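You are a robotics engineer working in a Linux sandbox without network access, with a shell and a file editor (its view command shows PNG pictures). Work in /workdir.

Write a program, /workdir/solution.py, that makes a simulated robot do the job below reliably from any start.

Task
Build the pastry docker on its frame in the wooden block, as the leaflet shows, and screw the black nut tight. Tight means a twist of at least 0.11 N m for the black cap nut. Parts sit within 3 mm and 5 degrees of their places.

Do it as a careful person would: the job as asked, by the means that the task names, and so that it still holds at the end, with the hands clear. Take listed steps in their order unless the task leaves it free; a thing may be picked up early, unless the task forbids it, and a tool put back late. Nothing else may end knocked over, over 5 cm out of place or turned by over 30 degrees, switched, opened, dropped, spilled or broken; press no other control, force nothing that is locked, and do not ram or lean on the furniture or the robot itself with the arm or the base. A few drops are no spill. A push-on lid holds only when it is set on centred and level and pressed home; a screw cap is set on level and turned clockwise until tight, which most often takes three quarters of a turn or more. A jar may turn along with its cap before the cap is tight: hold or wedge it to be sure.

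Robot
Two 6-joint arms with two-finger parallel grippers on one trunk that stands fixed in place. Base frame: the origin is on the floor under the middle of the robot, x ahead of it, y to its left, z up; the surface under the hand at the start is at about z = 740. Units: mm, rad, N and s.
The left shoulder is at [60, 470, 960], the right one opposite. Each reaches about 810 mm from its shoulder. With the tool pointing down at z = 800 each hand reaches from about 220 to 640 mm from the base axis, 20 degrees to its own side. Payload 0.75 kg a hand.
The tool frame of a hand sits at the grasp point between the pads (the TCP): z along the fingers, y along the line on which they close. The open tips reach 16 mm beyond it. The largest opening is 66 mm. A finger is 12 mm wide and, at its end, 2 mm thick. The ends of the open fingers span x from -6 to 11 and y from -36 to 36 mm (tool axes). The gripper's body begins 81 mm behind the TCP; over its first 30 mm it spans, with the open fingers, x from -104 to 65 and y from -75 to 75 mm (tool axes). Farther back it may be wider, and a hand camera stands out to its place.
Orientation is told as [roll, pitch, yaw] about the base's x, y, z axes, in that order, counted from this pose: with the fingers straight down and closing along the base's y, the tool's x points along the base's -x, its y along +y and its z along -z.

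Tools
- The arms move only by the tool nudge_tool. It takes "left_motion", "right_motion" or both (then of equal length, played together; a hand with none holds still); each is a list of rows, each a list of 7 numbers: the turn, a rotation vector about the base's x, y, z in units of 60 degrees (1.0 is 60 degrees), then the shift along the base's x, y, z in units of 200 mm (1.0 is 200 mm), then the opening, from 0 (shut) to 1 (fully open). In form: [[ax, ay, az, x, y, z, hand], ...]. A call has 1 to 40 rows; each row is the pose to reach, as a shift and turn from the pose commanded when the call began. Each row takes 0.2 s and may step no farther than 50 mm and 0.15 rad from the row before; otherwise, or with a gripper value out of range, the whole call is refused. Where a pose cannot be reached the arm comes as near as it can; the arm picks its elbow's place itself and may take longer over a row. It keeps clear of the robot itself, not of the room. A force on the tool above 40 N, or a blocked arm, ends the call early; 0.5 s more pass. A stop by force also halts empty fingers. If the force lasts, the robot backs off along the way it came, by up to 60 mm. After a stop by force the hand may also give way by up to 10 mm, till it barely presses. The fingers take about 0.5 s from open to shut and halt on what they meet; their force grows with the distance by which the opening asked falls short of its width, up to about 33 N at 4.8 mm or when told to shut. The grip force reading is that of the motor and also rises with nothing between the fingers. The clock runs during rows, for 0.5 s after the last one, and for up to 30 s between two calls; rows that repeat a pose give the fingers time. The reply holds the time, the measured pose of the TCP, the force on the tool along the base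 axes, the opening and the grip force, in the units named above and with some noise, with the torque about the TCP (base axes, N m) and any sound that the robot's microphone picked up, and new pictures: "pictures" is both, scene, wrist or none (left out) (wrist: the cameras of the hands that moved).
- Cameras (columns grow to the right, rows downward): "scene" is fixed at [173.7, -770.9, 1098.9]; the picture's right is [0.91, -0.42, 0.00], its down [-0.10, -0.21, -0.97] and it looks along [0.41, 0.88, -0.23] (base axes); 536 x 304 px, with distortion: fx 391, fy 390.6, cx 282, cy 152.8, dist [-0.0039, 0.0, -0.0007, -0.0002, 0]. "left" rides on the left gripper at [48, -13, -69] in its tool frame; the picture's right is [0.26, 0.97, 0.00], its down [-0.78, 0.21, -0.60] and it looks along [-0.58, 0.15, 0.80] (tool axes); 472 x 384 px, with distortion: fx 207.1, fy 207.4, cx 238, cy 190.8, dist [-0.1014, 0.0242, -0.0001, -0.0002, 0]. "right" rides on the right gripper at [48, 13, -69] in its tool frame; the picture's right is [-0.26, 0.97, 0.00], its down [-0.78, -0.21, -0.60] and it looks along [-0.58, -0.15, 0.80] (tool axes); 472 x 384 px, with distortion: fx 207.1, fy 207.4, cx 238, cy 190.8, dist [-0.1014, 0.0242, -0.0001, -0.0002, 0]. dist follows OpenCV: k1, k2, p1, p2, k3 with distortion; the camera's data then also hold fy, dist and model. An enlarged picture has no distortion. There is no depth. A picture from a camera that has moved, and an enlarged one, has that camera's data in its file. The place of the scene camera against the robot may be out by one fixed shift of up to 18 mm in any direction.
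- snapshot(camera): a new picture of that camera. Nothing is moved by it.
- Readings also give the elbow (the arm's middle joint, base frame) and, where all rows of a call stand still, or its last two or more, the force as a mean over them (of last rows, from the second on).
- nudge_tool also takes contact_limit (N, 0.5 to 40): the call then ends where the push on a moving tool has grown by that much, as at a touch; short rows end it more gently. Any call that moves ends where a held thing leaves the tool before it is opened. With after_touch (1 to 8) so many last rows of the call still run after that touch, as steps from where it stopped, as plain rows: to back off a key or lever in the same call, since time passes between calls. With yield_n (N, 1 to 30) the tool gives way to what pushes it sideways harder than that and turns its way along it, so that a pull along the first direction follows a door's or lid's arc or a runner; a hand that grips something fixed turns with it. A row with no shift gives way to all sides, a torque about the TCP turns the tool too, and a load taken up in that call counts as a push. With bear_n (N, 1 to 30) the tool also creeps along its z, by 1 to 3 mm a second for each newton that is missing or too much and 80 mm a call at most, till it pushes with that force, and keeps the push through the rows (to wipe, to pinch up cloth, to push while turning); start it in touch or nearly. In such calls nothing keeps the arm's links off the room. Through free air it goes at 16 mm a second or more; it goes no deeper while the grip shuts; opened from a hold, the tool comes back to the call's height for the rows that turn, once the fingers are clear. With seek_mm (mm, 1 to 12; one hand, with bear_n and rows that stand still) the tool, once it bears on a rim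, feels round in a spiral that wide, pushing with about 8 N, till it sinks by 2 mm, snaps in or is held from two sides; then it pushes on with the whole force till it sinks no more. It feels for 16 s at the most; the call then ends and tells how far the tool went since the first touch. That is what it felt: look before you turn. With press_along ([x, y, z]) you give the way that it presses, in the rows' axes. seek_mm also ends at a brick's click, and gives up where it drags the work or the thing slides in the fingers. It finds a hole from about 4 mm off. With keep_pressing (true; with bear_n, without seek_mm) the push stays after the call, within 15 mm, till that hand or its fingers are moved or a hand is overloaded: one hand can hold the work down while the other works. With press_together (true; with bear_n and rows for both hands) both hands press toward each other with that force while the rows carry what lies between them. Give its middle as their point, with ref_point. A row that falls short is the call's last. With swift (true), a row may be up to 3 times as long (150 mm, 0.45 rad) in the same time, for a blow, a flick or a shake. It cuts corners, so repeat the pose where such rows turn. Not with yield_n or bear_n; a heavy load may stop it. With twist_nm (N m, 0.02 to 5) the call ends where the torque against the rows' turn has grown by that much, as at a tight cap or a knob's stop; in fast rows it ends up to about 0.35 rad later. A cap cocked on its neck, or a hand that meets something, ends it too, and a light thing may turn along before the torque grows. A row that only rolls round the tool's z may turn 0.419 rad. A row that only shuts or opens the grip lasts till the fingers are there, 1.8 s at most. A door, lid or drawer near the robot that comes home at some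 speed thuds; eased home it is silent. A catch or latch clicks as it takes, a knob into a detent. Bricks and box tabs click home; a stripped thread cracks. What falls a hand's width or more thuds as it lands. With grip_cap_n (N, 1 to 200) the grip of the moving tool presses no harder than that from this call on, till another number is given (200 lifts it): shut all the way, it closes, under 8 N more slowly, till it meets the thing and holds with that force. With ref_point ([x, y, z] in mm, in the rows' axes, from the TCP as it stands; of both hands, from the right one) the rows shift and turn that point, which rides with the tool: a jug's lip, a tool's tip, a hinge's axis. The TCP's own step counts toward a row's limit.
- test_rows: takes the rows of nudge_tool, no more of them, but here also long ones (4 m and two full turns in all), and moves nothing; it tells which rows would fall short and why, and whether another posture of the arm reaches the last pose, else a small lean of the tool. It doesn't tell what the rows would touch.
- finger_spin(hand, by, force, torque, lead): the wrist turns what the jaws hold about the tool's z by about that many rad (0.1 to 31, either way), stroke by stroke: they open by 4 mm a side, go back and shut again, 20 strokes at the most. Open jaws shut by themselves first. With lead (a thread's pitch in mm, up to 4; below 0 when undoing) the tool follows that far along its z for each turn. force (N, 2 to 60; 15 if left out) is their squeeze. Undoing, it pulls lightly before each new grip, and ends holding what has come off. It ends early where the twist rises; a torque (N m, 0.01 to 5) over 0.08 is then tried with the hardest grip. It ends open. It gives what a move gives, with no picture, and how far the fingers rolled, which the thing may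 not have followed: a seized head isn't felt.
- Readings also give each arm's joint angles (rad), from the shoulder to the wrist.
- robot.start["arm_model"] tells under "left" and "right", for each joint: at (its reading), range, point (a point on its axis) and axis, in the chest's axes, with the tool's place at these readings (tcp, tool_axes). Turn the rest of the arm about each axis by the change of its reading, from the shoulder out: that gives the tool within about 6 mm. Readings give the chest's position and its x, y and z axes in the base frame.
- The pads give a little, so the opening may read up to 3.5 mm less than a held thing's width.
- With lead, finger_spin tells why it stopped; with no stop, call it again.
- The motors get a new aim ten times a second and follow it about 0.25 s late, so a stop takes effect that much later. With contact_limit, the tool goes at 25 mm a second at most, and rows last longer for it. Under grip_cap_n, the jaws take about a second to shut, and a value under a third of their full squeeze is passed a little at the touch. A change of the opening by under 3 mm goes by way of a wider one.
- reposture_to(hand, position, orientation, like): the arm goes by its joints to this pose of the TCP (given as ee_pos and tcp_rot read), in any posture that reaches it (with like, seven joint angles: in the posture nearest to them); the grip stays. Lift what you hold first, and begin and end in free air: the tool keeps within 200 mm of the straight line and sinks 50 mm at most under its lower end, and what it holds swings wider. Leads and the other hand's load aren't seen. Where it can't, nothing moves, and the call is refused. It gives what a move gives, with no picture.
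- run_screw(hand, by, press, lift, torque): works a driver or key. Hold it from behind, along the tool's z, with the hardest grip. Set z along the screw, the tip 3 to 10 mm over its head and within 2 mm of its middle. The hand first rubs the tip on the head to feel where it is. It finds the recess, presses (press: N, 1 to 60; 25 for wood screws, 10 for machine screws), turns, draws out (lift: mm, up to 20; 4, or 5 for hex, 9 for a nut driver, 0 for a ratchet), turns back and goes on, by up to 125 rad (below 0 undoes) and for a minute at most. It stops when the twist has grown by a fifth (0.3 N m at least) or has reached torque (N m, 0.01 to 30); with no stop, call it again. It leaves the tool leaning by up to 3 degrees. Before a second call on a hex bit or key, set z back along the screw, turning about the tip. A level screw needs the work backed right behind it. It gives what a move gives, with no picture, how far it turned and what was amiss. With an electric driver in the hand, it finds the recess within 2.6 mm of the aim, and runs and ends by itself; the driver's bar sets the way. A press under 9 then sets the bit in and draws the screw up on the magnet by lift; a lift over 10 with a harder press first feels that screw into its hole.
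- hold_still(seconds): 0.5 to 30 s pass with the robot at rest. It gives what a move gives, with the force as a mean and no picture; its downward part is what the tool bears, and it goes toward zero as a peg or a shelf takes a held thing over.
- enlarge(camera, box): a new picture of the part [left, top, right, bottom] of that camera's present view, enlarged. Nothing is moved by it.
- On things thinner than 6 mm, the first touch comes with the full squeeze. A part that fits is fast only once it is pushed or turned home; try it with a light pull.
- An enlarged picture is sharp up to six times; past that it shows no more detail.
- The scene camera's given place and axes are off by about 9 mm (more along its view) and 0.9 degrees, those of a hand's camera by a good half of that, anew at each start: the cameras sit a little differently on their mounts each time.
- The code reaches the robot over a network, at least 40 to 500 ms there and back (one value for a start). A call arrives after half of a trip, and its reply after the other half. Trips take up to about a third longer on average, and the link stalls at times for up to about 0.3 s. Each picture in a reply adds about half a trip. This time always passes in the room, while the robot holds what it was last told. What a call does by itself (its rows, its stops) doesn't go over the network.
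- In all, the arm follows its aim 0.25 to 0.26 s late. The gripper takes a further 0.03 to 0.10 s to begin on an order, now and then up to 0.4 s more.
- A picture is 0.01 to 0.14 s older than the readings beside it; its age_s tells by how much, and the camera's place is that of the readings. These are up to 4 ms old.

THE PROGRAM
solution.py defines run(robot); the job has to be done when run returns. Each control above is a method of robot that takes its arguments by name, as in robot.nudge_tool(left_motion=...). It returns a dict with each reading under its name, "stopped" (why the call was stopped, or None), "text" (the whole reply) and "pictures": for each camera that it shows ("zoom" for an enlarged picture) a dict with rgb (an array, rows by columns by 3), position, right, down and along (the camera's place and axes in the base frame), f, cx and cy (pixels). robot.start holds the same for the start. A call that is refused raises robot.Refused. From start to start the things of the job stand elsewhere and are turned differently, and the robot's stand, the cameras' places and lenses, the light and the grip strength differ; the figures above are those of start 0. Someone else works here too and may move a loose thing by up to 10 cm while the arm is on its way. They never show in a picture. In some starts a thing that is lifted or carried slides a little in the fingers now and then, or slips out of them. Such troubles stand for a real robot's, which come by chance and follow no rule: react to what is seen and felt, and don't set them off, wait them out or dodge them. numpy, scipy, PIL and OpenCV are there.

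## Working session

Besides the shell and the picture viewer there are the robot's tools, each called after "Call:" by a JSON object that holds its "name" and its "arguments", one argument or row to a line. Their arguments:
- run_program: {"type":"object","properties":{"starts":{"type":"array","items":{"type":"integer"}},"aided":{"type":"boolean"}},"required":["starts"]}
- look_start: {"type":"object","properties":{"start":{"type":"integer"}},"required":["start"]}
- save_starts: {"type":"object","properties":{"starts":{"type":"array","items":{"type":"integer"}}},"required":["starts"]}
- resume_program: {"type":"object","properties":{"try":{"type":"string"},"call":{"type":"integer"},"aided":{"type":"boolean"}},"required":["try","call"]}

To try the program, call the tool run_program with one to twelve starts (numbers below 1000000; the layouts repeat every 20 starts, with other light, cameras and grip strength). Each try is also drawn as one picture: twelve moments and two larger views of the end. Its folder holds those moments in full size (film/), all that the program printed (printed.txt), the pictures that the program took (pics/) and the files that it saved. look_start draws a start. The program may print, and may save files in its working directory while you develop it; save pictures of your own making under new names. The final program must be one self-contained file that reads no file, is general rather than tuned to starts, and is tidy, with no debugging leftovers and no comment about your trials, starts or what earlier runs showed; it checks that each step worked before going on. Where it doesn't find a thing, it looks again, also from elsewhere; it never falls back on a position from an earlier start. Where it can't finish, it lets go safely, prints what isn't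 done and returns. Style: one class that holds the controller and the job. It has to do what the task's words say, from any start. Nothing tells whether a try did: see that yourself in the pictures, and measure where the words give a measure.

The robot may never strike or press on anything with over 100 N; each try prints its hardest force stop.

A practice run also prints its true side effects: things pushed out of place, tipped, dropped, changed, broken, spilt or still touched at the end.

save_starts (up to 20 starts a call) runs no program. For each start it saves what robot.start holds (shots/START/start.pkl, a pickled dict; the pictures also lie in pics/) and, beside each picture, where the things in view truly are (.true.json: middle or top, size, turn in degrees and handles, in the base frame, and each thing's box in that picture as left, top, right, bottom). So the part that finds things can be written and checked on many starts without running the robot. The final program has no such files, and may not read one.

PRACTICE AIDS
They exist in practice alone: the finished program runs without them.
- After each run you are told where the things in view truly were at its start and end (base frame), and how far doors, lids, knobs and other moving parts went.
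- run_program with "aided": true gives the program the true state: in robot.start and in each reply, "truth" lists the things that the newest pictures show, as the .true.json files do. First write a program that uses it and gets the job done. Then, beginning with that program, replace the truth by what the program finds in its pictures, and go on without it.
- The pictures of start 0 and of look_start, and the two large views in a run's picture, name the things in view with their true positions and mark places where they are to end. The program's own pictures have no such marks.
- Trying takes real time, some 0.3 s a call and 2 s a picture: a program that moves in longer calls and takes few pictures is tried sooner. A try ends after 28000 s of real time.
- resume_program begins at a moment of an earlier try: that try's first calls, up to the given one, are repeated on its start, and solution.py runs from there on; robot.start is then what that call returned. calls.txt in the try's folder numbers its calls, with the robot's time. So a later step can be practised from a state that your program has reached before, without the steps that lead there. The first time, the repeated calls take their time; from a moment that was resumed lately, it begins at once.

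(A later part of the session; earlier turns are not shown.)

View /workdir/runs/035_start84/film.png

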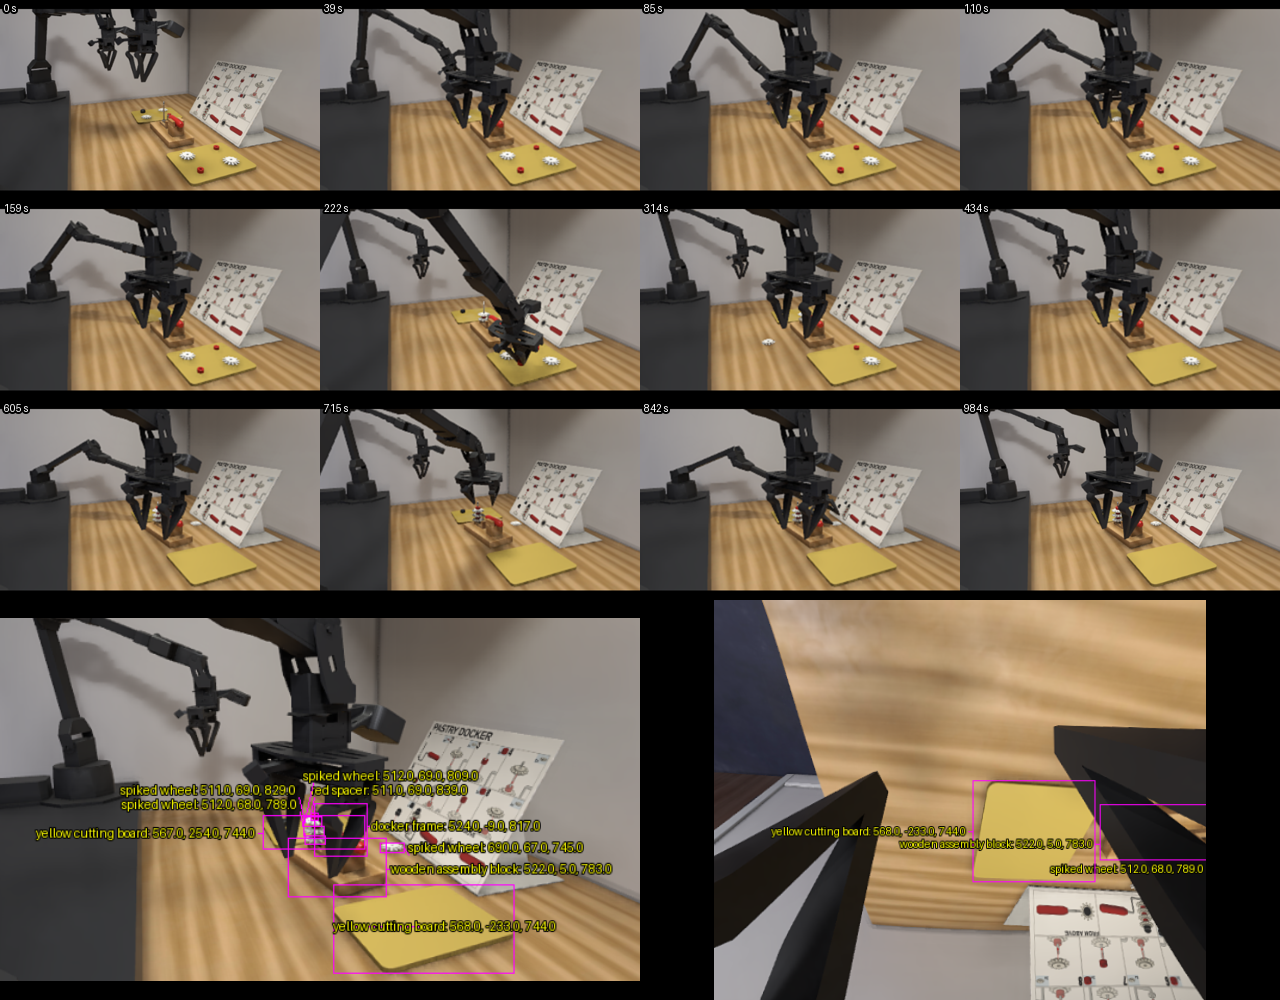

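```bash
cd /workdir; cat solution.py | sed -n 1,520p
```

```text
"""Builds the pastry docker: wheels and spacers in turn onto the axle, then the cap nut, screwed tight.

The arms are soft and their readings are off by several degrees, so all fine work is measured with
the hand cameras: outlines of the parts are fitted to enlarged pictures, and the same fits calibrate
the arms as the job goes on. Lengths are in mm, angles in rad.
"""
from types import SimpleNamespace

import cv2
import numpy as np
from scipy.ndimage import map_coordinates, maximum_filter
from scipy.optimize import least_squares
from scipy.spatial.transform import Rotation

DEG = np.pi / 180
UP = np.array([0.0, 0.0, 1.0])
TOOL_DOWN = np.diag([-1.0, 1.0, -1.0])
TABLE_Z = 740.0

# The leaflet's order, and the parts' measures. A part's origin is the middle of its underside.
ORDER = ("wheel", "spacer", "wheel", "spacer", "wheel", "spacer", "wheel", "nut")
WIDTH = {"wheel": 51.0, "spacer": 19.0, "nut": 26.0}
HEIGHT = {"wheel": 10.0, "spacer": 10.0, "nut": 17.0}
GRIP_HEIGHT = {"wheel": 3.0, "spacer": 3.8, "nut": 6.0}
GOOD_FIT = {"wheel": 0.38, "spacer": 0.38, "nut": 0.48, "tip": 0.52, "collar": 0.55, "fingers": 0.6,
            "fallen": 0.5}
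PITCH = 30 * DEG
FALLEN = 45 * DEG
AXLE_LENGTH = 81.5
HANDLE_HEIGHT = 78.0

# The nut: how far below the tip its underside lies when set on and when home, the swing of the hand
# to each side in a stroke, and the twists (N m) that it must have and that are aimed at.
NUT_SET_ON, NUT_HOME = 3.5, 9.5
STROKE = 50 * DEG
STROKE_LEAN = 31 * DEG
TIGHT, AIMED_TWIST = 0.11, 0.23

# Weights of red, green and blue that make a part brighter than whatever lies behind it.
TINT = {"wheel": (-0.75, 0.0, 1.0), "spacer": (0.7, -1.0, 0.0), "nut": (-0.6, -0.6, 0.3),
        "collar": (-0.9, 0.0, 1.0), "tip": (-0.9, 0.0, 1.0), "fingers": (-0.5, -0.3, 0.0)}

# The arms: the joints that move, how far friction holds each behind its aim, and where the fingers end.
JOINTS = [0, 1, 3, 4, 5, 6]
FRICTION = np.array([0.0046, 0.0135, 0.007, 0.0025, 0.003, 0.005])
FINGERTIPS = np.array([3.4, 0.0, 16.0])
FULL_OPENING = 66.0
ARM_LENGTH, WRIST_REACH, WRIST_BEND = 606.0, 584.0, 0.17

# The fingers' usual lean and how far from the shoulder they work with it; then, leaning farther out,
# how far they can still grip a part, and how far they can touch it.
LEAN = 24 * DEG
REACH, GRIP_REACH, FAR_REACH = 675.0, 700.0, 765.0

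# The corners of the box that the bulk of the gripper's body fills, from the fingers' ends.
BODY = np.array([[-95.0, -63.0, -300.0], [50.0, 63.0, -109.0]])


# ---------------------------------------------------------------------------------------- geometry

def turn(vector):
    return cv2.Rodrigues(np.array(vector, float))[0]


def turn_of(matrix):
    return Rotation.from_matrix(matrix).as_rotvec()


def unit(vector):
    return vector / np.maximum(np.linalg.norm(vector, axis=-1, keepdims=True), 1e-9)


def swing(start, end):
    """The shortest turn that takes one direction into another."""
    axis = np.cross(start, end)
    return turn(unit(axis) * np.arctan2(np.linalg.norm(axis), np.dot(start, end)))


def pose(position, axes=np.eye(3)):
    matrix = np.eye(4)
    matrix[:3, :3], matrix[:3, 3] = axes, position
    return matrix


def inverse(frame):
    return pose(-frame[:3, :3].T @ frame[:3, 3], frame[:3, :3].T)


def carry(frame, points):
    return np.asarray(points, float) @ frame[:3, :3].T + frame[:3, 3]


def shifted(frame, shift):
    return pose(frame[:3, 3] + shift, frame[:3, :3])


def gap(start, end):
    """Shift and turn from one pose to another, along the base's axes."""
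    return np.r_[end[:3, 3] - start[:3, 3], turn_of(end[:3, :3] @ start[:3, :3].T)]


def spin_of(frame):
    """How far a pose is turned about the vertical."""
    level = swing(frame[:3, 2], UP) @ frame[:3, 0]
    return np.arctan2(level[1], level[0])


def spin_to(start, end):
    return np.arctan2(end[1] - start[1], end[0] - start[0])


def wrapped(angle, period):
    return (angle + period / 2) % period - period / 2


def tilt_of(frame):
    return np.arccos(np.clip(frame[2, 2], -1, 1))


def between(start, end, share):
    """The pose at that share of the way from one pose to another."""
    change = gap(start, end) * share
    return pose(start[:3, 3] + change[:3], turn(change[3:]) @ start[:3, :3])


def leaning(heading, lean):
    """Tool axes with the jaws level and the fingers leaning out along a heading."""
    return turn(UP * heading) @ turn([0, -lean, 0]) @ TOOL_DOWN


def chain(arm, joints):
    """The pose of the fingertips at these joint angles, and how it changes with each joint."""
    frame, axes, points = np.eye(4), [], []
    for axis, point, angle in zip(arm.axes, arm.points, joints - arm.home_joints):
        axes.append(frame[:3, :3] @ axis)
        points.append(carry(frame, point))
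        rotation = turn(axis * angle)
        frame = frame @ pose(point - rotation @ point, rotation)
    frame, axes = frame @ arm.home, np.array(axes)
    return frame, np.r_[np.cross(axes, frame[:3, 3] - points).T, axes.T]


def within_reach(arm, goal):
    """The goal, with the fingers leaning out if the wrist would not get there, or back if it would come straight."""
    for _ in range(90):
        wrist = carry(goal, arm.wrist) - arm.shoulder
        stretch, outward = np.linalg.norm(wrist), unit(np.cross(wrist, UP))
        forearm = turn(-outward * np.arccos(min(stretch / ARM_LENGTH, 1))) @ unit(wrist)
        if stretch < WRIST_REACH and np.linalg.norm(np.cross(goal[:3, 2], forearm)) > WRIST_BEND:
            break
        goal = pose(goal[:3, 3], turn(outward * (0.5 if stretch > WRIST_REACH else -0.5) * DEG) @ goal[:3, :3])
    return goal


def solve_joints(arm, goal, joints):
    """Joint angles near the given ones that bring the fingertips to a pose, the elbow kept bent."""
    scale = np.repeat([1.0, 200.0], 3)
    for _ in range(40):
        frame, slopes = chain(arm, joints)
        miss, slopes = gap(frame, goal) * scale, slopes * scale[:, None]
        if np.linalg.norm(miss) < 0.01:
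            break
        step = np.linalg.solve(slopes.T @ slopes + 4 * np.eye(6), slopes.T @ miss)
        joints = joints + step * min(1.0, 0.25 / np.abs(step).max())
        joints[2] = max(joints[2], 0.25)
    return joints


# ---------------------------------------------------------------------------------------- pictures

def project(view, points):
    """Pixels at which points appear. A view holds a picture, its lens data and its camera's pose."""
    local = carry(inverse(view.frame), points)
    flat = local[..., :2] / np.maximum(local[..., 2:], 1e-3)
    square = np.minimum((flat ** 2).sum(-1, keepdims=True), 3.0)
    return view.centre + view.f * flat * (1 + view.k1 * square + view.k2 * square ** 2)


def rays(view, pixels):
    """Directions in the room that these pixels look along."""
    bent = (np.asarray(pixels, float) - view.centre) / view.f
    flat = bent
    for _ in range(8):
        square = (flat ** 2).sum(-1, keepdims=True)
        flat = bent / (1 + view.k1 * square + view.k2 * square ** 2)
    return unit(np.concatenate([flat, np.ones_like(flat[..., :1])], -1) @ view.frame[:3, :3].T)


def on_level(view, pixels, height):
    """Where the rays through these pixels meet the level plane at that height."""
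    eye, way = view.frame[:3, 3], rays(view, pixels)
    return eye + way * (height - eye[2]) / np.minimum(way[..., 2:], -0.05)


def arc(radius, height, angles):
    """Points of a level circle and their tangents."""
    cos, sin = np.cos(angles), np.sin(angles)
    return np.c_[radius * cos, radius * sin, 0 * cos + height], np.c_[-sin, cos, 0 * cos]


def flanks(low, high, eye, count):
    """The two outline edges of an upright cone between two (radius, height) pairs."""
    slope = (high[0] - low[0]) / (high[1] - low[1])
    spread = np.arccos(np.clip((low[0] + slope * (eye[2] - low[1])) / np.hypot(eye[0], eye[1]), -1, 1))
    angles = np.arctan2(eye[1], eye[0]) + np.array([spread, -spread])
    foot, head = arc(*low, angles)[0], arc(*high, angles)[0]
    points = foot[:, None] + (head - foot)[:, None] * np.linspace(0, 1, count)[:, None]
    return points.reshape(-1, 3), np.repeat((head - foot) * [[1], [-1]], count, axis=0)


def spikes(eye):
    """Outline of the outer half of a wheel's spikes, without what the hub hides."""
    points, tangents = [], []
    for angle in np.arange(12) * PITCH:
        out = np.array([np.cos(angle), np.sin(angle), 0.0])
        spike = pose([0, 0, 5], np.c_[np.cross(UP, out), UP, out])
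        local = carry(inverse(spike), eye)
        facing = np.arctan2(local[1], local[0]) + np.pi * (local[2] > 25.5)
        sides, end = flanks((2.38, 20.5), (1.45, 24.7), local, 4), arc(1.28, 25.5, facing + np.array([-0.4, 0, 0.4]))
        points.append(carry(spike, np.r_[sides[0], end[0]]))
        tangents.append(np.r_[sides[1], end[1] * (1 if local[2] > 25.5 else -1)] @ spike[:3, :3].T)
    points, tangents = np.concatenate(points), np.concatenate(tangents)
    at_top = points + (eye - points) * (10 - points[:, 2:]) / (eye[2] - points[:, 2:])
    free = np.hypot(at_top[:, 0], at_top[:, 1]) > 16.2
    return points[free], tangents[free]


def dome(eye, angles):
    """Points and tangents where the line of sight grazes the nut's dome."""
    out, along = arc(1, 0, angles)
    rise = np.arctan2(10 - out @ eye, eye[2] - 15)
    rise = np.clip(rise if eye[2] > 0 else rise + np.pi, 0.835, 1.172)
    return out * 18.3 * np.cos(rise)[:, None] + np.outer(18.3 * np.sin(rise) - 0.57, UP), along


def finger_edges():
    """Outline of the open fingers, from the middle between their ends."""
    points, tangents = [], []
    for side in (1, -1):
        for start, way in (((5.05, 34.68, 0), (4.16, 8.6, -20)), ((5.05, 33, 0), (-10.1, 0, 0)),
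                           ((-5.05, 33, 0), (-7.75, 2.12, -25))):
            points.append((np.array(start) + np.outer(np.linspace(0.1, 0.9, 12), way)) * [1, side, 1])
            tangents.append(np.tile(np.multiply(way, [side, 1, side]) * (1 if way[0] < 0 else -1), (12, 1)))
    return np.concatenate(points), np.concatenate(tangents)


def outline(kind, eye):
    """A thing's edges as seen from the eye: points, tangents, and which are outer edges."""
    near = np.arctan2(eye[1], eye[0])
    far, half, full = near + np.pi, np.linspace(-1, 1, 30), np.arange(30) * np.pi / 15
    if kind == "wheel":
        outer, inner = [spikes(eye)], [arc(15.6, 10, far + 1.3 * half), arc(4.26, 10, full)]
    elif kind == "spacer":
        outer = [arc(9.1, 10, far + 0.8 * half), arc(9.5, 0.4, near + 1.35 * half), flanks((9.5, 1), (9.5, 9), eye, 8)]
        inner = [arc(4.26, 10, full)]
    elif kind == "nut" and eye[2] < 0:
        rims = [dome(eye, near + 1.2 * half), arc(12.54, 0, far + 1.2 * half)]
        outer = [(points, -tangents) for points, tangents in rims] + [flanks((12.6, 1), (12.6, 10), eye, 15)]
        inner = [arc(2.9, 0.9, full)]
    elif kind == "nut":
        outer = [dome(eye, far + 1.2 * half), arc(12.54, 0, near + 1.2 * half), arc(12.24, 11.42, near + 1.3 * half),
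                 flanks((12.6, 1), (12.6, 10), eye, 15)]
        inner = []
    elif kind == "fingers":
        outer, inner = [finger_edges()], []
    elif kind == "collar":
        outer, inner = [arc(9, 0, far + np.sign(half) * 0.5 + 2.6 * half)], []
    else:
        outer = []
        inner = [flanks((2.95, -10.6), (2.95, -2), eye, 16), arc(1.97, 0, full),
                 arc(2.95, -11.1, near + 1.2 * half[::2])]
    points, tangents = (np.concatenate(column) for column in zip(*(outer + inner)))
    return points, tangents, np.arange(len(points)) < sum(len(edge[0]) for edge in outer)


def traced(view, kind, frame):
    """A posed thing's edge points, their pixels, their outward normals in space and in the picture."""
    eye = view.frame[:3, 3]
    points, tangents, outer = outline(kind, carry(inverse(frame), eye))
    points = carry(frame, points)
    normals = np.cross(points - eye, tangents @ frame[:3, :3].T)
    across = normals @ view.frame[:3, :2]
    size = np.maximum(np.linalg.norm(across, axis=1, keepdims=True), 1e-9)
    return points, project(view, points), normals / size, across / size, outer


def search_outline(view, kind, guesses, slack):
    """Slides each guessed pose across the picture by up to slack, to where it meets most edges.

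    Gives the poses so found, the best first."""
    eye = view.frame[:3, 3]
    per_mm = view.f / max(carry(inverse(view.frame), guesses[0][:3, 3])[2], 80)
    cell = max(1.0, per_mm * (0.2 if kind == "tip" else 0.4))
    small = cv2.resize(cv2.GaussianBlur(view.rgb, (0, 0), cell), None, fx=1 / cell, fy=1 / cell)
    reach = int(slack * per_mm / cell) + 1
    pad = 2 * reach + 1
    slopes = np.stack([cv2.Sobel(small, -1, 1, 0), cv2.Sobel(small, -1, 0, 1)]) / 8
    slopes = np.pad(slopes, ((0, 0), (pad, pad), (pad, pad), (0, 0)))
    tinted, cap = slopes @ np.float32(TINT[kind]), 0.03 * view.rgb.mean()
    plain = slopes[..., 0 if kind != "wheel" else 1]
    found = []
    for guess in guesses:
        _, pixels, _, across, outer = traced(view, kind, guess)
        total = np.zeros((pad, pad), np.float32)
        corners = np.round((pixels + 0.5) / cell - 0.5).astype(int) + pad - reach
        for (u, v), (nu, nv), is_outer in zip(corners, np.float32(across), outer):
            window = (tinted if is_outer else plain)[:, max(v, 0):v + pad, max(u, 0):u + pad]
            if window.shape[1:] == total.shape:
                slope = window[0] * nu + window[1] * nv
                total += np.clip(-slope if is_outer else np.abs(slope), 0, cap)
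        v, u = np.unravel_index(total.argmax(), total.shape)
        middle = guess[:3, 3]
        way = rays(view, project(view, middle) + (np.array([u, v]) - reach) * cell)
        axes = swing(unit(middle - eye), way) @ guess[:3, :3]
        found.append((total[v, u] / len(pixels), pose(eye + way * np.linalg.norm(middle - eye), axes)))
    return [frame for _, frame in sorted(found, key=lambda entry: -entry[0])]


def edge_offsets(image, tint, pixels, across, outer, reach):
    """How far along its normal the picture's edge lies from each pixel, and how clear it is (0 to 1)."""
    steps = np.arange(-reach - 1, reach + 1.01, 0.5)
    beside = across[:, ::-1] * [1, -1]
    spots = (pixels[:, None, None] + across[:, None, None] * steps[:, None, None]
             + beside[:, None, None] * np.array([[-1.5], [0.0], [1.5]]))
    colours = np.stack([map_coordinates(image[..., c], [spots[..., 1], spots[..., 0]], order=1,
                                        mode="nearest").mean(2) for c in range(3)], -1)
    change, steps = colours[:, 2:] - colours[:, :-2], steps[1:-1]
    strength = np.where(outer[:, None], -change @ np.array(tint), np.linalg.norm(change, axis=2) / 1.5)
    peak = np.clip((strength * np.exp(-0.7 * (steps / reach) ** 2)).argmax(1), 1, len(steps) - 2)
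    before, top, after = (strength[np.arange(len(peak)), peak + k] for k in (-1, 0, 1))
    inside = ((pixels > 2) & (pixels < np.array(image.shape[1::-1]) - 3)).all(1)
    valid = inside & (top >= before) & (top >= after) & (top > 0)
    offsets = steps[peak] + valid * 0.25 * (before - after) / np.minimum(before - 2 * top + after, -1e-6)
    return offsets, valid * top ** 2 / (top ** 2 + (0.015 * image.mean()) ** 2)


def fit_outline(view, kind, frame, prior, spread):
    """Refines a pose on the picture's edges, held to the prior within spread (mm, rad).

    Gives the pose and the share of the outline that lies on a clear edge."""
    image = cv2.GaussianBlur(view.rgb, (0, 0), 0.9)
    hold = np.repeat(1 / np.array(spread, float) ** 2, 3)
    coarse = 2.2 if kind == "nut" else 1.0
    for reach in coarse * np.array([9, 7, 5, 4, 3, 3, 2.5]):
        points, pixels, normals, across, outer = traced(view, kind, frame)
        offsets, clear = edge_offsets(image, TINT[kind], pixels, across, outer, reach)
        scale = view.f / carry(inverse(view.frame), points)[:, 2:]
        slopes = scale * np.c_[normals, np.cross(points - frame[:3, 3], normals)]
        to_prior, step = gap(frame, prior), np.zeros(6)
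        to_prior[3:] = turn_of(swing(frame[:3, 2], prior[:3, 2]))
        for _ in range(5):
            weighted = slopes.T * clear / (1 + ((offsets - slopes @ step) / (0.3 * reach)) ** 2)
            step = np.linalg.solve(weighted @ slopes + np.diag(hold), weighted @ offsets + hold * to_prior)
        frame = pose(frame[:3, 3] + step[:3], turn(step[3:]) @ frame[:3, :3])
    misses = offsets - slopes @ step
    return frame, float(np.mean(clear * (np.abs(misses) < 1.3 * coarse)))


def locate(view, kind, guesses, slack, spread):
    """Finds a thing near one of its guessed poses in an enlarged picture. Gives its pose and the fit's score."""
    if kind == "nut":
        view = SimpleNamespace(**{**vars(view), "rgb": np.sqrt(255 * view.rgb)})
    eye = view.frame[:3, 3]
    depths = np.linspace(-0.18, 0.18, 13) if kind == "fingers" else (-0.06, -0.03, 0.0, 0.03, 0.06)
    starts = search_outline(view, kind, [shifted(guess, (guess[:3, 3] - eye) * depth)
                                         for guess in guesses for depth in depths], slack)
    fits = [fit_outline(view, kind, start, max(guesses, key=lambda guess: guess[:3, 2] @ start[:3, 2]), spread)
            for start in starts[:3] + guesses[:1]]
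    return max(fits, key=lambda fit: fit[1])


def any_spin(kind, frame):
    """Guesses for a thing of which it is not known how it is turned about its axis."""
    return [frame @ pose(0, turn(UP * PITCH * k / 6)) for k in range(6 if kind == "wheel" else 1)]


def resting_poses(kind, place, eye):
    """Guesses, in groups, for a spacer or nut at a place: upright, on its side, and for a nut on its dome."""
    axes = [axis for axis in arc(1, 0, np.arange(20) * np.pi / 10)[0] if kind == "nut" or axis @ (eye - place) > 0]
    on_side = [pose(place + UP * WIDTH[kind] / 2 - axis * HEIGHT[kind] / 2, swing(UP, axis)) for axis in axes]
    return [[pose(place)], on_side] + [[pose(place + UP * HEIGHT[kind], TOOL_DOWN)]] * (kind == "nut")


def colour_cue(view, kind):
    """How much each pixel has of a kind's colour, thresholds to try on that, and the least contrast of a part."""
    rgb = cv2.GaussianBlur(view.rgb, (0, 0), 0.6)
    red, green, blue = np.log(np.moveaxis(rgb / np.percentile(rgb[..., 0], 75), -1, 0) + 0.04)
    if kind == "wheel":
        return blue - red + np.minimum(blue + 0.9, 0), np.arange(-0.6, 0, 0.05), 0.1
    if kind == "nut":
        return blue - 2 * red, np.arange(-0.2, 1.1, 0.15), 0.35
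    return red - green, np.arange(0.45, 0.95, 0.12), 0.1


def patches(view, kind, height, widths, lengths):
    """Patches that stand out from their surroundings in a kind's colour, laid on the level plane at that height.

    Gives the middle, length and direction of each. Many thresholds are tried, as cameras have colour casts."""
    cue, levels, contrast = colour_cue(view, kind)
    found = []
    for level in levels:
        for contour in cv2.findContours(np.uint8(cue > level), cv2.RETR_LIST, cv2.CHAIN_APPROX_NONE)[0]:
            if not 20 < -cv2.contourArea(contour, True) < 20000:
                continue
            middle, sides, angle = cv2.minAreaRect(np.float32(on_level(view, contour[:, 0], height)[:, :2]))
            if not (widths[0] < min(sides) < widths[1] and lengths[0] < max(sides) < lengths[1]
                    and np.linalg.norm(middle - view.frame[:2, 3]) < 420):
                continue
            patch = cv2.drawContours(np.zeros(cue.shape, np.uint8), [contour], 0, 1, -1)
            around = cv2.dilate(patch, np.ones((11, 11))) > cv2.dilate(patch, np.ones((5, 5)))
            margin = min(np.median(cue[patch > 0]) - level, level - np.percentile(cue[around], 60))
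            if margin > contrast:
                way = turn(UP * (angle + 90 * (sides[1] > sides[0])) * DEG)[:, 0]
                found.append((margin, np.array([*middle, height]), max(sides), way))
    return [entry[1:] for entry in sorted(found, key=lambda entry: -entry[0])]


def spike_rings(view):
    """Places at which twelve spikes stand round a white hub. This finds wheels that touch other white things."""
    steps, span = np.arange(-330, 330, 1.5), np.arange(-27, 28, 1.5)
    table = np.stack(np.broadcast_arrays(view.frame[0, 3] + steps, view.frame[1, 3] + steps[:, None], TABLE_Z + 5), -1)
    cue = np.float32(np.clip(colour_cue(view, "wheel")[0], -0.9, 0))
    from_above = cv2.remap(cue, np.float32(project(view, table)), None, cv2.INTER_LINEAR, borderValue=-0.9)
    radius, angle = np.hypot(span, span[:, None]), np.arctan2(span, span[:, None])
    ring, hub = (mask / mask.sum() for mask in (np.abs(radius - 21) < 4, radius < 14))
    spiked = np.hypot(*(cv2.filter2D(from_above, -1, ring * wave(12 * angle)) for wave in (np.cos, np.sin)))
    peaks = (spiked > 0.032) & (spiked == maximum_filter(spiked, 25))
    return list(table[peaks & (cv2.filter2D(from_above, -1, hub - ring) > 0.1)])


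def spot_parts(view, kind):
    """Rough places of what a wide picture shows in the colour and size of a part, or of two wheels that touch."""
    width, found = WIDTH[kind], []
    single = 1.15 * width + 1.3 * HEIGHT[kind]
    for middle, length, way in patches(view, kind, TABLE_Z + 5 + HEIGHT[kind] / 2, (0.6 * width, single),
                                       (0, 2.2 * width if kind == "wheel" else single)):
        for side in (0,) if length < single else (1, -1):
            found.append(middle + side * way * (length - width) / 2 - UP * HEIGHT[kind] / 2)
    places = []
    for place in found + (spike_rings(view) if kind == "wheel" else []):
        if all(np.linalg.norm(place - other) > 0.6 * width for other in places):
            places.append(place)
    return places

# ------------------------------------------------------------------------------------------- robot

class Docker:
    """The controller and the job. Hand poses are those of the point between the fingers' ends."""

    def __init__(self, robot):
        self.robot = robot
        self.reading = robot.start
        self.arms = [self.new_arm(name) for name in ("left", "right")]
        self.builder, self.helper = self.arms
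        self.working = None
        self.spotted, self.rejected = [], []
        self.tip = self.handle = None
        self.level = self.knocks = 0

    # ---- arms

    def new_arm(self, name):
        """The model of an arm and its camera, not yet calibrated."""
        start = self.robot.start
        model, lens = start["arm_model"][name], start["pictures"][name]
        chest = pose(start["chest position"], np.array(start["chest axes"]).T)
        tool = pose(model["tcp"], Rotation.from_matrix(np.array(model["tool_axes"]).T).as_matrix())
        arm = SimpleNamespace(
            name=name, lens=lens, home=chest @ tool @ pose(FINGERTIPS), home_joints=np.array(model["at"])[JOINTS],
            points=carry(chest, model["point"])[JOINTS], axes=unit(np.array(model["axis"])[JOINTS] @ chest[:3, :3].T),
            offsets=np.zeros(6), camera_twist=np.zeros(3), things=[], calibrated=False,
            aim=None, push=np.zeros(6), extra_lag=np.zeros((2, 6)), opening=FULL_OPENING)
        arm.shoulder, arm.joints = arm.points[1], arm.home_joints
        arm.wrist = carry(inverse(arm.home), arm.points[4])
        arm.nominal_mount = inverse(self.read_pose(arm)) @ self.camera_pose(lens)
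        arm.mount = arm.nominal_mount
        return arm

    def read_pose(self, arm):
        axes = Rotation.from_euler("xyz", self.reading[arm.name + "_tcp_rot"]).as_matrix() @ TOOL_DOWN
        return pose(self.reading[arm.name + "_ee_pos"], axes) @ pose(FINGERTIPS)

    def take(self, reading):
        """Keeps a reply as the present state of the arms."""
        self.reading = reading
        for arm in self.arms:
            arm.joints = solve_joints(arm, self.read_pose(arm), np.array(reading[arm.name + "_joint angles"])[JOINTS])

    def hand(self, arm, joints=None):
        """Where the hand truly is, as far as the calibration tells."""
        return chain(arm, (arm.joints if joints is None else joints) + arm.offsets)[0]

    def heading_to(self, arm, point):
        return np.arctan2(point[1] - arm.shoulder[1], point[0] - arm.shoulder[0])

    def lag(self, arm, joints, push):
        """How far each joint's aim has to lead it: by its sag, and by its friction the way it is pushed."""
        reach = np.linalg.norm((chain(arm, joints)[0][:3, 3] - arm.shoulder)[:2])
        sag = np.array([0, -3.8e-5 * reach, -0.010, 0, -0.001, 0])
        return sag + push * FRICTION + (arm.extra_lag[0] * (1 - push) + arm.extra_lag[1] * (1 + push)) / 2

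    def regain_aim(self, arm):
        """Gives the arm a known aim at its present place; all rows are counted from the aim."""
        arm.push = np.zeros(6)
        arm.aim = chain(arm, arm.joints + self.lag(arm, arm.joints, arm.push))[0] @ pose(-FINGERTIPS)
        angles = Rotation.from_matrix(arm.aim[:3, :3] @ TOOL_DOWN).as_euler("xyz")
        self.take(self.robot.reposture_to(hand=arm.name, position=arm.aim[:3, 3].tolist(), orientation=angles.tolist(),
                                          like=list(self.reading[arm.name + "_joint angles"])))

    def send(self, arm, aims, **options):
        """Plays tool aims as rows. Tells whether they ended early."""
        for first in range(0, len(aims), 40):
            batch, rows = aims[first:first + 40], []
            for aim in batch:
                change = gap(arm.aim, aim)
                rows.append([*(change[3:] / (60 * DEG)), *(change[:3] / 200), arm.opening / FULL_OPENING])
            self.take(self.robot.nudge_tool(**{arm.name + "_motion": np.array(rows).tolist()}, **options))
            arm.aim = batch[-1]
            self.knocks += any(word in str(self.reading["stopped"]) for word in ("force on the tool", "blocked"))
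            strayed = np.linalg.norm(gap(self.read_pose(arm), arm.aim @ pose(FINGERTIPS))[:3]) > 40
```

```bash
cd /workdir; cat solution.py | sed -n 520,920p
```

```text
            strayed = np.linalg.norm(gap(self.read_pose(arm), arm.aim @ pose(FINGERTIPS))[:3]) > 40
            if self.reading["stopped"] or strayed or "out of reach" in self.reading["text"]:
                self.regain_aim(arm)
                return True
        return False

    def glide(self, arm, *goals, pace=26.0, free=True, **options):
        """Moves the hand along straight lines through the goals, at about pace mm a row.

        Each joint's aim leads it by its lag. In free air, what is then missed improves the lags."""
        if arm.opening == 0 and not self.holding(arm):
            self.set_opening(arm, FULL_OPENING)
        start, path = self.hand(arm), []
        for goal in goals:
            change = gap(start, goal)
            count = int(max(np.linalg.norm(change[:3]), 250 * np.linalg.norm(change[3:])) / pace) + 1
            path += [between(start, goal, k / count) for k in range(1, count + 1)]
            start = goal
        last = path[-2] if len(path) > 1 else self.hand(arm)
        path[-1:] = [between(last, start, share) for share in (0.65, 0.92, 1.0)]
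        joints, aims = arm.joints, [arm.aim]
        for step in path:
            wanted = solve_joints(arm, within_reach(arm, step), joints + arm.offsets) - arm.offsets
            arm.push, joints = np.clip(arm.push + (wanted - joints) / 0.0005, -1, 1), wanted
            aim = chain(arm, joints + self.lag(arm, joints, arm.push))[0] @ pose(-FINGERTIPS)
            count = int((np.linalg.norm(gap(aims[-1], aim).reshape(2, 3), axis=1) / (48, 0.14)).max()) + 1
            aims += [between(aims[-1], aim, k / count) for k in range(1, count + 1)]
        stopped = self.send(arm, aims[1:], **options)
        if free and not stopped:
            shares = np.array([1 - arm.push, 1 + arm.push]) / 2
            arm.extra_lag = np.clip(arm.extra_lag + 0.2 * shares * (joints - arm.joints), -0.015, 0.015)
        return stopped

    def settle(self, arm, goal, within, tries=5):
        """Glides to a pose and corrects until the hand is within (across, in height) mm of it."""
        for _ in range(tries):
            if self.glide(arm, goal):
                break
            miss = gap(self.hand(arm), goal)
            if np.hypot(miss[0], miss[1]) < within[0] and abs(miss[2]) < within[1]:
                return True
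        return False

    def holding(self, arm):
        """Whether the shut fingers hold a part, and not nothing or the thin axle."""
        return arm.opening == 0 and self.reading[arm.name + "_grip_width"] > 12

    def set_opening(self, arm, opening, **options):
        """Opens or shuts the fingers. Gives the width that they come to."""
        arm.opening = float(np.clip(opening, 0, FULL_OPENING))
        self.send(arm, [arm.aim] * 2, **options)
        return self.reading[arm.name + "_grip_width"]

    # ---- cameras

    @staticmethod
    def camera_pose(picture):
        axes = np.c_[picture["right"], picture["down"], picture["along"]]
        return pose(picture["position"], Rotation.from_matrix(axes).as_matrix())

    def camera(self, arm, joints=None):
        return self.hand(arm, joints) @ pose(0, turn(arm.camera_twist)) @ arm.mount

    def as_view(self, arm, picture, joints):
        bend = picture.get("dist", (0.0, 0.0))
        return SimpleNamespace(rgb=np.float32(picture["rgb"]), frame=self.camera(arm, joints), joints=joints,
                               f=picture["f"], centre=np.array([picture["cx"], picture["cy"]]), k1=bend[0], k2=bend[1])

    def look(self, arm, point=None, radius=None):
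        """A picture of the hand's camera: all of it, or enlarged to show radius mm around a point."""
        if point is None:
            picture = self.robot.snapshot(camera=arm.name)["pictures"][arm.name]
        else:
            whole = self.as_view(arm, arm.lens, arm.joints)
            size = np.array(whole.rgb.shape[1::-1])
            pixels = project(whole, point + radius * np.r_[whole.frame[:3, :2].T, -whole.frame[:3, :2].T])
            half = size * np.clip((np.ptp(pixels, axis=0) / size).max(), 1 / 6, 0.9) / 2
            middle = np.clip(project(whole, point), half, size - half)
            box = np.r_[middle - half, middle + half].round().astype(int).tolist()
            picture = self.robot.enlarge(camera=arm.name, box=box)["pictures"]["zoom"]
        read = self.camera_pose(picture) @ inverse(arm.nominal_mount)
        return self.as_view(arm, picture, solve_joints(arm, read, arm.joints))

    def find_camera(self, arm):
        """Measures how the camera sits on its mount, by the open fingers that it sees."""
        hand = self.hand(arm)
        view = self.look(arm, hand[:3, 3], 45)
        fingers, score = locate(view, "fingers", [hand], 14, (20, 0.002))
        if score > GOOD_FIT["fingers"]:
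            arm.mount = shifted(arm.mount, -carry(inverse(hand), fingers[:3, 3]))
        return score > GOOD_FIT["fingers"]

    def viewpoint(self, arm, point, distance, heading=None, lean=LEAN):
        """A hand pose from which the camera sees a point at that distance, clear of the fingers."""
        axes = leaning(self.heading_to(arm, point) if heading is None else heading, lean)
        sight_line = distance * unit(np.array([-0.25, -arm.mount[1, 3] / distance, 1]))
        return pose(point - axes @ (arm.mount[:3, 3] + sight_line), axes)

    def measure(self, arm, kind, guesses, slack, spread=(20, 0.01), in_view=1.0):
        """Enlarges a thing near its guessed poses. Gives the joint angles and its pose before the camera, or None."""
        middle = carry(guesses[0], [0, 0, HEIGHT.get(kind, -10) / 2])
        view = self.look(arm, middle, WIDTH.get(kind, 18) / 2 + slack + 4)
        frame, score = locate(view, kind, guesses, slack, spread)
        return (view.joints, inverse(view.frame) @ frame) if score > in_view * GOOD_FIT[kind] else None

    def placed(self, arm, found):
        """The pose in the room of what was measured."""
        return self.camera(arm, found[0]) @ found[1]

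    def sight(self, arm, thing, slack):
        """Measures a resting thing anew and lets that improve the calibration. Tells whether it was there."""
        spread = (20, 0.15 if thing.kind == "wheel" else 0.01)
        guesses = [thing.frame] if thing.sightings and slack < 8 else any_spin(thing.kind, thing.frame)
        found = self.measure(arm, thing.kind, guesses, slack, spread)
        if found is None:
            return False
        frame = self.placed(arm, found)
        if arm.calibrated and np.linalg.norm(gap(thing.frame, frame)[:3]) > 4:
            thing.sightings = []
        if not arm.calibrated or tilt_of(frame) < 2 * DEG:
            if not thing.sightings:
                arm.things.append(SimpleNamespace(kind=thing.kind, sightings=thing.sightings))
            thing.sightings.append(found)
            if thing.kind == "wheel" or len(thing.sightings) > 1:
                self.calibrate(arm)
        thing.frame = self.placed(arm, found)
        return True

    def calibrate(self, arm):
        """Fits the joints' offsets and the camera's twist so that things seen stay put and wheels lie level."""
        usual = DEG * np.array([0.1, 2, 2, 4, 4, 4, 0.5, 0.5, 0.5])

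        def misses(values):
            arm.offsets, arm.camera_twist = values[:6], values[6:]
            found = [values / usual]
            for thing in arm.things:
                frames = np.array([self.placed(arm, found) for found in thing.sightings])
                if len(frames) > 1:
                    found.append((frames[:, :3, 3] - frames[:, :3, 3].mean(0)) / (0.35, 0.35, 0.5))
                if len(frames) and thing.kind == "wheel":
                    spins = wrapped(np.array([spin_of(frame) - spin_of(frames[0]) for frame in frames]), PITCH)
                    found += [frames[:, :2, 2] / (0.15 * DEG), (spins - spins.mean()) / (0.25 * DEG)]
            return np.concatenate([np.ravel(miss) for miss in found])

        fit = least_squares(misses, np.r_[arm.offsets, arm.camera_twist], x_scale=usual, loss="soft_l1",
                            f_scale=2.0, ftol=1e-3, max_nfev=25)
        arm.offsets, arm.camera_twist = fit.x[:6], fit.x[6:]


    # ---- getting about

    def axle(self):
        """Points along the axle, from its tip down."""
        return self.tip.frame[:3, 3] - np.outer(np.linspace(0, AXLE_LENGTH, 10), UP)

    def spine(self):
        """Points along the frame at the handle's height, from the axle to the handle's end."""
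        way = np.r_[self.handle[:2] - self.tip.frame[:2, 3], 0]
        return self.handle + np.outer(np.linspace(-1, 0.5, 12), way)

    def to_frame(self, points):
        """The shortest way, seen from above, from any of the points to the docker's frame."""
        ways = (self.spine() - np.reshape(points, (-1, 1, 3)))[..., :2].reshape(-1, 2)
        return ways[np.linalg.norm(ways, axis=1).argmin()]

    def with_room(self, arm, goals, kind):
        """Tells at which of the poses the gripper keeps off the frame. There has to be one."""
        frame = np.array([carry(inverse(within_reach(arm, goal)), np.r_[self.axle(), self.spine()]) for goal in goals])
        free = ~((BODY[0] < frame) & (frame < BODY[1])).all(2).any(1)
        if not free.any() or self.near_frame(goals[0][:3, 3], 20):
            raise RuntimeError(f"a {kind} lies under or behind the frame, where the hand has no room")
        return free

    def near_frame(self, points, margin):
        return self.tip is None or np.linalg.norm(self.to_frame(points)) < margin

    def travel(self, arm, goal):
        """Takes the hand to a pose, low and round the frame or else over it, once the other arm is parked."""
        if self.working not in (None, arm):
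            self.park(self.working)
        self.working = arm
        start = self.hand(arm)
        straight = np.linspace(start[:3, 3], goal[:3, 3], 21)
        if np.linalg.norm(straight[-1, :2] - straight[0, :2]) < 15:
            return self.glide(arm, goal)
        shares = np.linspace(0, 1, 21)
        bows = [straight - np.outer(np.sin(np.pi * shares), [depth, 0, 0]) for depth in (0, 30, 60, 90, 120)]
        line = next((bow for bow in bows if not self.near_frame(bow, 105)), straight)
        way = [shifted(start, UP * max(0, self.safe_height(line[0]) - line[0, 2]))]
        for point, share in zip(line[2::2], shares[2::2]):
            height = max(point[2], self.safe_height(line[np.abs(shares - share) < 0.16]))
            way.append(pose([*point[:2], height], between(start, goal, share)[:3, :3]))
        if way[1][2, 3] > way[0][2, 3] and self.near_frame(line[0], 110):
            way[0][2, 3] = way[1][2, 3]
        return self.glide(arm, *way, goal, pace=32)

    def safe_height(self, points):
        """The height at which a hand passes clear of everything at these points."""
        if self.tip is None:
            return TABLE_Z + 80
        return self.tip.frame[2, 3] + 30 if self.near_frame(points, 105) else self.tip.frame[2, 3] - AXLE_LENGTH + 5

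    def around(self, arm, reach, heading, height):
        """A point at a reach from the arm's shoulder; the heading counts toward the other arm."""
        heading *= -np.sign(arm.shoulder[1])
        return np.array([*(arm.shoulder[:2] + reach * np.array([np.cos(heading), np.sin(heading)])), height])

    def reaches(self, arm, point, limit=REACH):
        return 230 < np.linalg.norm(point[:2] - arm.shoulder[:2]) < limit

    def park(self, arm):
        """Draws a hand back to its own side, out of the way."""
        place = self.around(arm, 300, 20 * DEG, TABLE_Z + 190)
        self.working = arm
        self.travel(arm, pose(place, leaning(self.heading_to(arm, place), 0)))
        self.working = None

    # ---- finding things

    def survey_points(self, arm):
        """Points of the table from whose pictures all that an arm reaches is seen."""
        return [self.around(arm, reach, heading * DEG, TABLE_Z) for reach, heading in
                ((560, 25), (560, 57), (380, 45), (400, 10), (600, 3), (660, 40), (660, 20), (710, 30))]

    def scan(self, arm, point, distance):
        """Takes a wide picture toward a point and notes the parts that it seems to show."""
        goal = self.viewpoint(arm, point, distance)
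        while goal[2, 3] < self.safe_height(goal[:3, 3]):
            goal = shifted(goal, -10 * goal[:3, 2])
        self.travel(arm, goal)
        view = self.look(arm)
        fresh = [SimpleNamespace(kind=kind, frame=pose(place), sightings=[])
                 for kind in WIDTH for place in spot_parts(view, kind)
                 if self.reaches(arm, place, FAR_REACH)
                 and not self.on_frame(view, place) and not self.is_rejected(kind, place)]
        self.spotted = fresh + [old for old in self.spotted if np.linalg.norm(old.frame[:2, 3] - point[:2]) > 50 and
                                all(new.kind != old.kind or np.linalg.norm(gap(new.frame, old.frame)[:2]) > 45
                                    for new in fresh)]
        return view, sorted(fresh, key=lambda part: np.linalg.norm(part.frame[:2, 3] - point[:2]))

    def is_rejected(self, kind, place):
        """Whether a closer look has already shown that no part of that kind lies at a place."""
        return any(kind == other and np.linalg.norm(place - spot) < 20 for other, spot in self.rejected)

    def on_frame(self, view, place):
        """Whether what is seen toward a place is the stack on the axle."""
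        if self.tip is None:
            return False
        return np.linalg.norm(np.cross(self.axle() - place, unit(place - view.frame[:3, 3])), axis=1).min() < 18

    def learn_arm(self, arm):
        """Calibrates an arm and its camera on a wheel, seen from several sides."""
        camera_found, noted = False, self.spotted
        for point in self.survey_points(arm):
            self.travel(arm, self.viewpoint(arm, point, 260))
            camera_found = camera_found or self.find_camera(arm)
            if not camera_found:
                continue
            for wheel in [part for part in self.scan(arm, point, 260)[1] if part.kind == "wheel"][:3]:
                if self.reaches(arm, wheel.frame[:3, 3]) and self.circle(arm, wheel):
                    arm.calibrated, self.spotted = True, noted
                    self.scan(arm, point, 280)
                    return
                arm.things = []
        raise RuntimeError(f"the {arm.name} arm found no wheel to calibrate on")

    def circle(self, arm, wheel):
        """Measures a wheel from several sides. Tells whether it was seen from all of them."""
        if not self.sight(arm, wheel, 20):
            return False
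        for distance, side, lean in ((190, 0, 18), (150, 35, 22), (150, -35, 22), (145, 0, 8), (150, 0, 30)):
            place = wheel.frame[:3, 3]
            heading = self.heading_to(arm, place) + side * DEG
            self.glide(arm, self.viewpoint(arm, place, distance, heading, lean * DEG))
            if not self.sight(arm, wheel, 20):
                return False
        return True

    def find_axle(self):
        """Finds the frame by its handle, then the axle at one end of it. The arm that reaches it builds."""
        self.tip = None
        for outlooks in (((690, 45), (640, 55)), ((690, 25), (690, 65), (520, 55), (520, 25), (660, 5))):
            for arm in (self.builder, self.helper):
                for reach, heading in outlooks:
                    point = self.around(arm, reach, heading * DEG, TABLE_Z + HANDLE_HEIGHT)
                    view = self.scan(arm, point, 260)[0]
                    for middle, _, way in patches(view, "handle", point[2], (14, 45), (75, 125))[:1]:
                        for place in middle + UP * 47 + np.outer((115, -115), way):
                            if self.reaches(arm, place) and self.confirm_axle(arm, place):
                                self.handle = middle
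                                self.builder, self.helper = arm, self.arms[arm is self.arms[0]]
                                return
        raise RuntimeError("the frame's axle was not found")

    def landmark(self):
        """The top wheel on the axle, or else its collar, and how far below the tip that is."""
        return ("wheel", self.seat((self.level - 1) // 2 * 2)) if self.level else ("collar", self.seat(0))

    def confirm_axle(self, arm, place):
        """Looks for the axle's landmark, and from there for its tip."""
        kind, depth = self.landmark()
        self.glide(arm, self.viewpoint(arm, place, 165))
        foot = self.measure(arm, kind, any_spin(kind, pose(place - UP * depth)), 35)
        if foot is None:
            return False
        tip = SimpleNamespace(kind="tip", frame=pose(self.placed(arm, foot)[:3, 3] + UP * depth), sightings=[])
        if self.sight(arm, tip, 8) or self.sight(arm, tip, 20):
            self.tip = tip
        return self.tip is not None

    def find(self, kind):
        """Gives an arm and a part of that kind that it has just measured. Near parts and the builder's go first."""
        sweep = [(arm, point) for arm in (self.builder, self.helper) for point in self.survey_points(arm)]
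        left_to_scan = [(arm, point, distance) for distance in (280, 220) for arm, point in sweep]
        for _ in range(60):
            places = [part.frame[:3, 3] for part in self.spotted if part.kind == kind]
            noted = [(arm, place) for arm in self.arms for place in places if self.reaches(arm, place, FAR_REACH)]
            if noted:
                arm, place = min(noted, key=lambda entry: self.effort(*entry))
                for part in self.scan(arm, place, 190)[1]:
                    if part.kind == kind and np.linalg.norm(part.frame[:2, 3] - place[:2]) < 50:
                        self.spotted = [other for other in self.spotted if other is not part]
                        if kind != "wheel" and self.has_fallen_over(arm, part) or self.sight(arm, part, 14):
                            return arm, part
                        self.rejected.append((kind, part.frame[:3, 3]))
            elif left_to_scan:
                if len(left_to_scan) == len(sweep):
                    self.rejected = []
                self.scan(*left_to_scan.pop(0))
        raise RuntimeError(f"no {kind} was found within reach")

    def effort(self, arm, place):
        """Ranks how hard it is to fetch a part from a place with an arm."""
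        return not self.reaches(arm, place), arm is self.helper, np.linalg.norm(place - self.hand(arm)[:3, 3])

    def has_fallen_over(self, arm, part):
        """Whether a spacer or nut is seen to lie on its side or its dome. If so, its pose is noted."""
        place = part.frame[:3, 3]
        view = self.look(arm, place + UP * 8, WIDTH[part.kind] / 2 + 18)
        frame, score = max((locate(view, part.kind, guesses, 12, (20, 0.03))
                            for guesses in resting_poses(part.kind, place, view.frame[:3, 3])), key=lambda fit: fit[1])
        if score > GOOD_FIT["fallen"] and tilt_of(frame) > FALLEN:
            part.frame = frame
        return tilt_of(part.frame) > FALLEN

    # ---- handling parts

    def grasp_pose(self, arm, part, side):
        """Where the hand takes a part: facing the frame if that is near, and turned aside by about side.

        On a wheel the fingers meet two opposite spikes."""
        place = part.frame[:3, 3]
        heading = self.heading_to(arm, place)
        if self.near_frame(place, 95):
            toward = spin_to((0, 0), self.to_frame(place))
            heading += np.clip(wrapped(toward - heading, 2 * np.pi), -1, 1)
            side /= 2
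        heading += side
        if part.kind == "wheel":
            heading += wrapped(spin_of(part.frame) - heading, PITCH)
        beyond = 1.0 if part.kind == "nut" else 3.0
        return pose(place + turn(UP * heading) @ [beyond, 0, GRIP_HEIGHT[part.kind]], leaning(heading, LEAN))

    def pick(self, arm, part, side):
        """Grips a part and lifts it. Gives its pose in the hand, or None."""
        arm.opening = min(FULL_OPENING, WIDTH[part.kind] + 22)
        self.travel(arm, shifted(self.grasp_pose(arm, part, side), UP * 40))
        self.glide(arm, shifted(self.grasp_pose(arm, part, side), UP * 7))
        if not self.sight(arm, part, 5):
            return None
        grasp = self.grasp_pose(arm, part, side)
        self.settle(arm, grasp, (1.6, 1.2), 4)
        if np.abs(gap(self.hand(arm), grasp)[:3]).max() > 3.5:
            return None
        held = inverse(self.hand(arm)) @ part.frame
        held[1, 3] = 0
        self.set_opening(arm, 0)
        self.glide(arm, shifted(self.hand(arm), UP * 25), free=False)
        return self.check_held(arm, part.kind, held)

    def check_held(self, arm, kind, held, askew=10 * DEG):
        """Measures where a part sits in the fingers, between which it may have swung. None if gone or askew."""
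        if not self.holding(arm):
            return None
        guesses = [self.hand(arm) @ pose(held[:3, 3], turn([0, pivot * DEG, 0]) @ held[:3, :3])
                   for pivot in ((0, -8, 8, -16, 16, -26, 26) if kind == "wheel" else (0, -8, 8))]
        found = self.measure(arm, kind, guesses, 6, (6, 0.1 if kind == "wheel" else 0.04))
        if found is None:
            return None
        held = inverse(self.hand(arm, found[0])) @ self.placed(arm, found)
        return held if tilt_of(pose(0, leaning(0, LEAN)) @ held) < askew else None

    @staticmethod
    def holding_at(held, place, heading):
        """The hand pose that has the held part upright at a place, with the fingers along a heading."""
        axes = leaning(heading, LEAN)
        axes = swing(axes @ held[:3, 2], UP) @ axes
        return pose(place - axes @ held[:3, 3], axes)

    def release(self, arm, kind, height):
        """Lets a part go and lifts the hand straight up to a height."""
```

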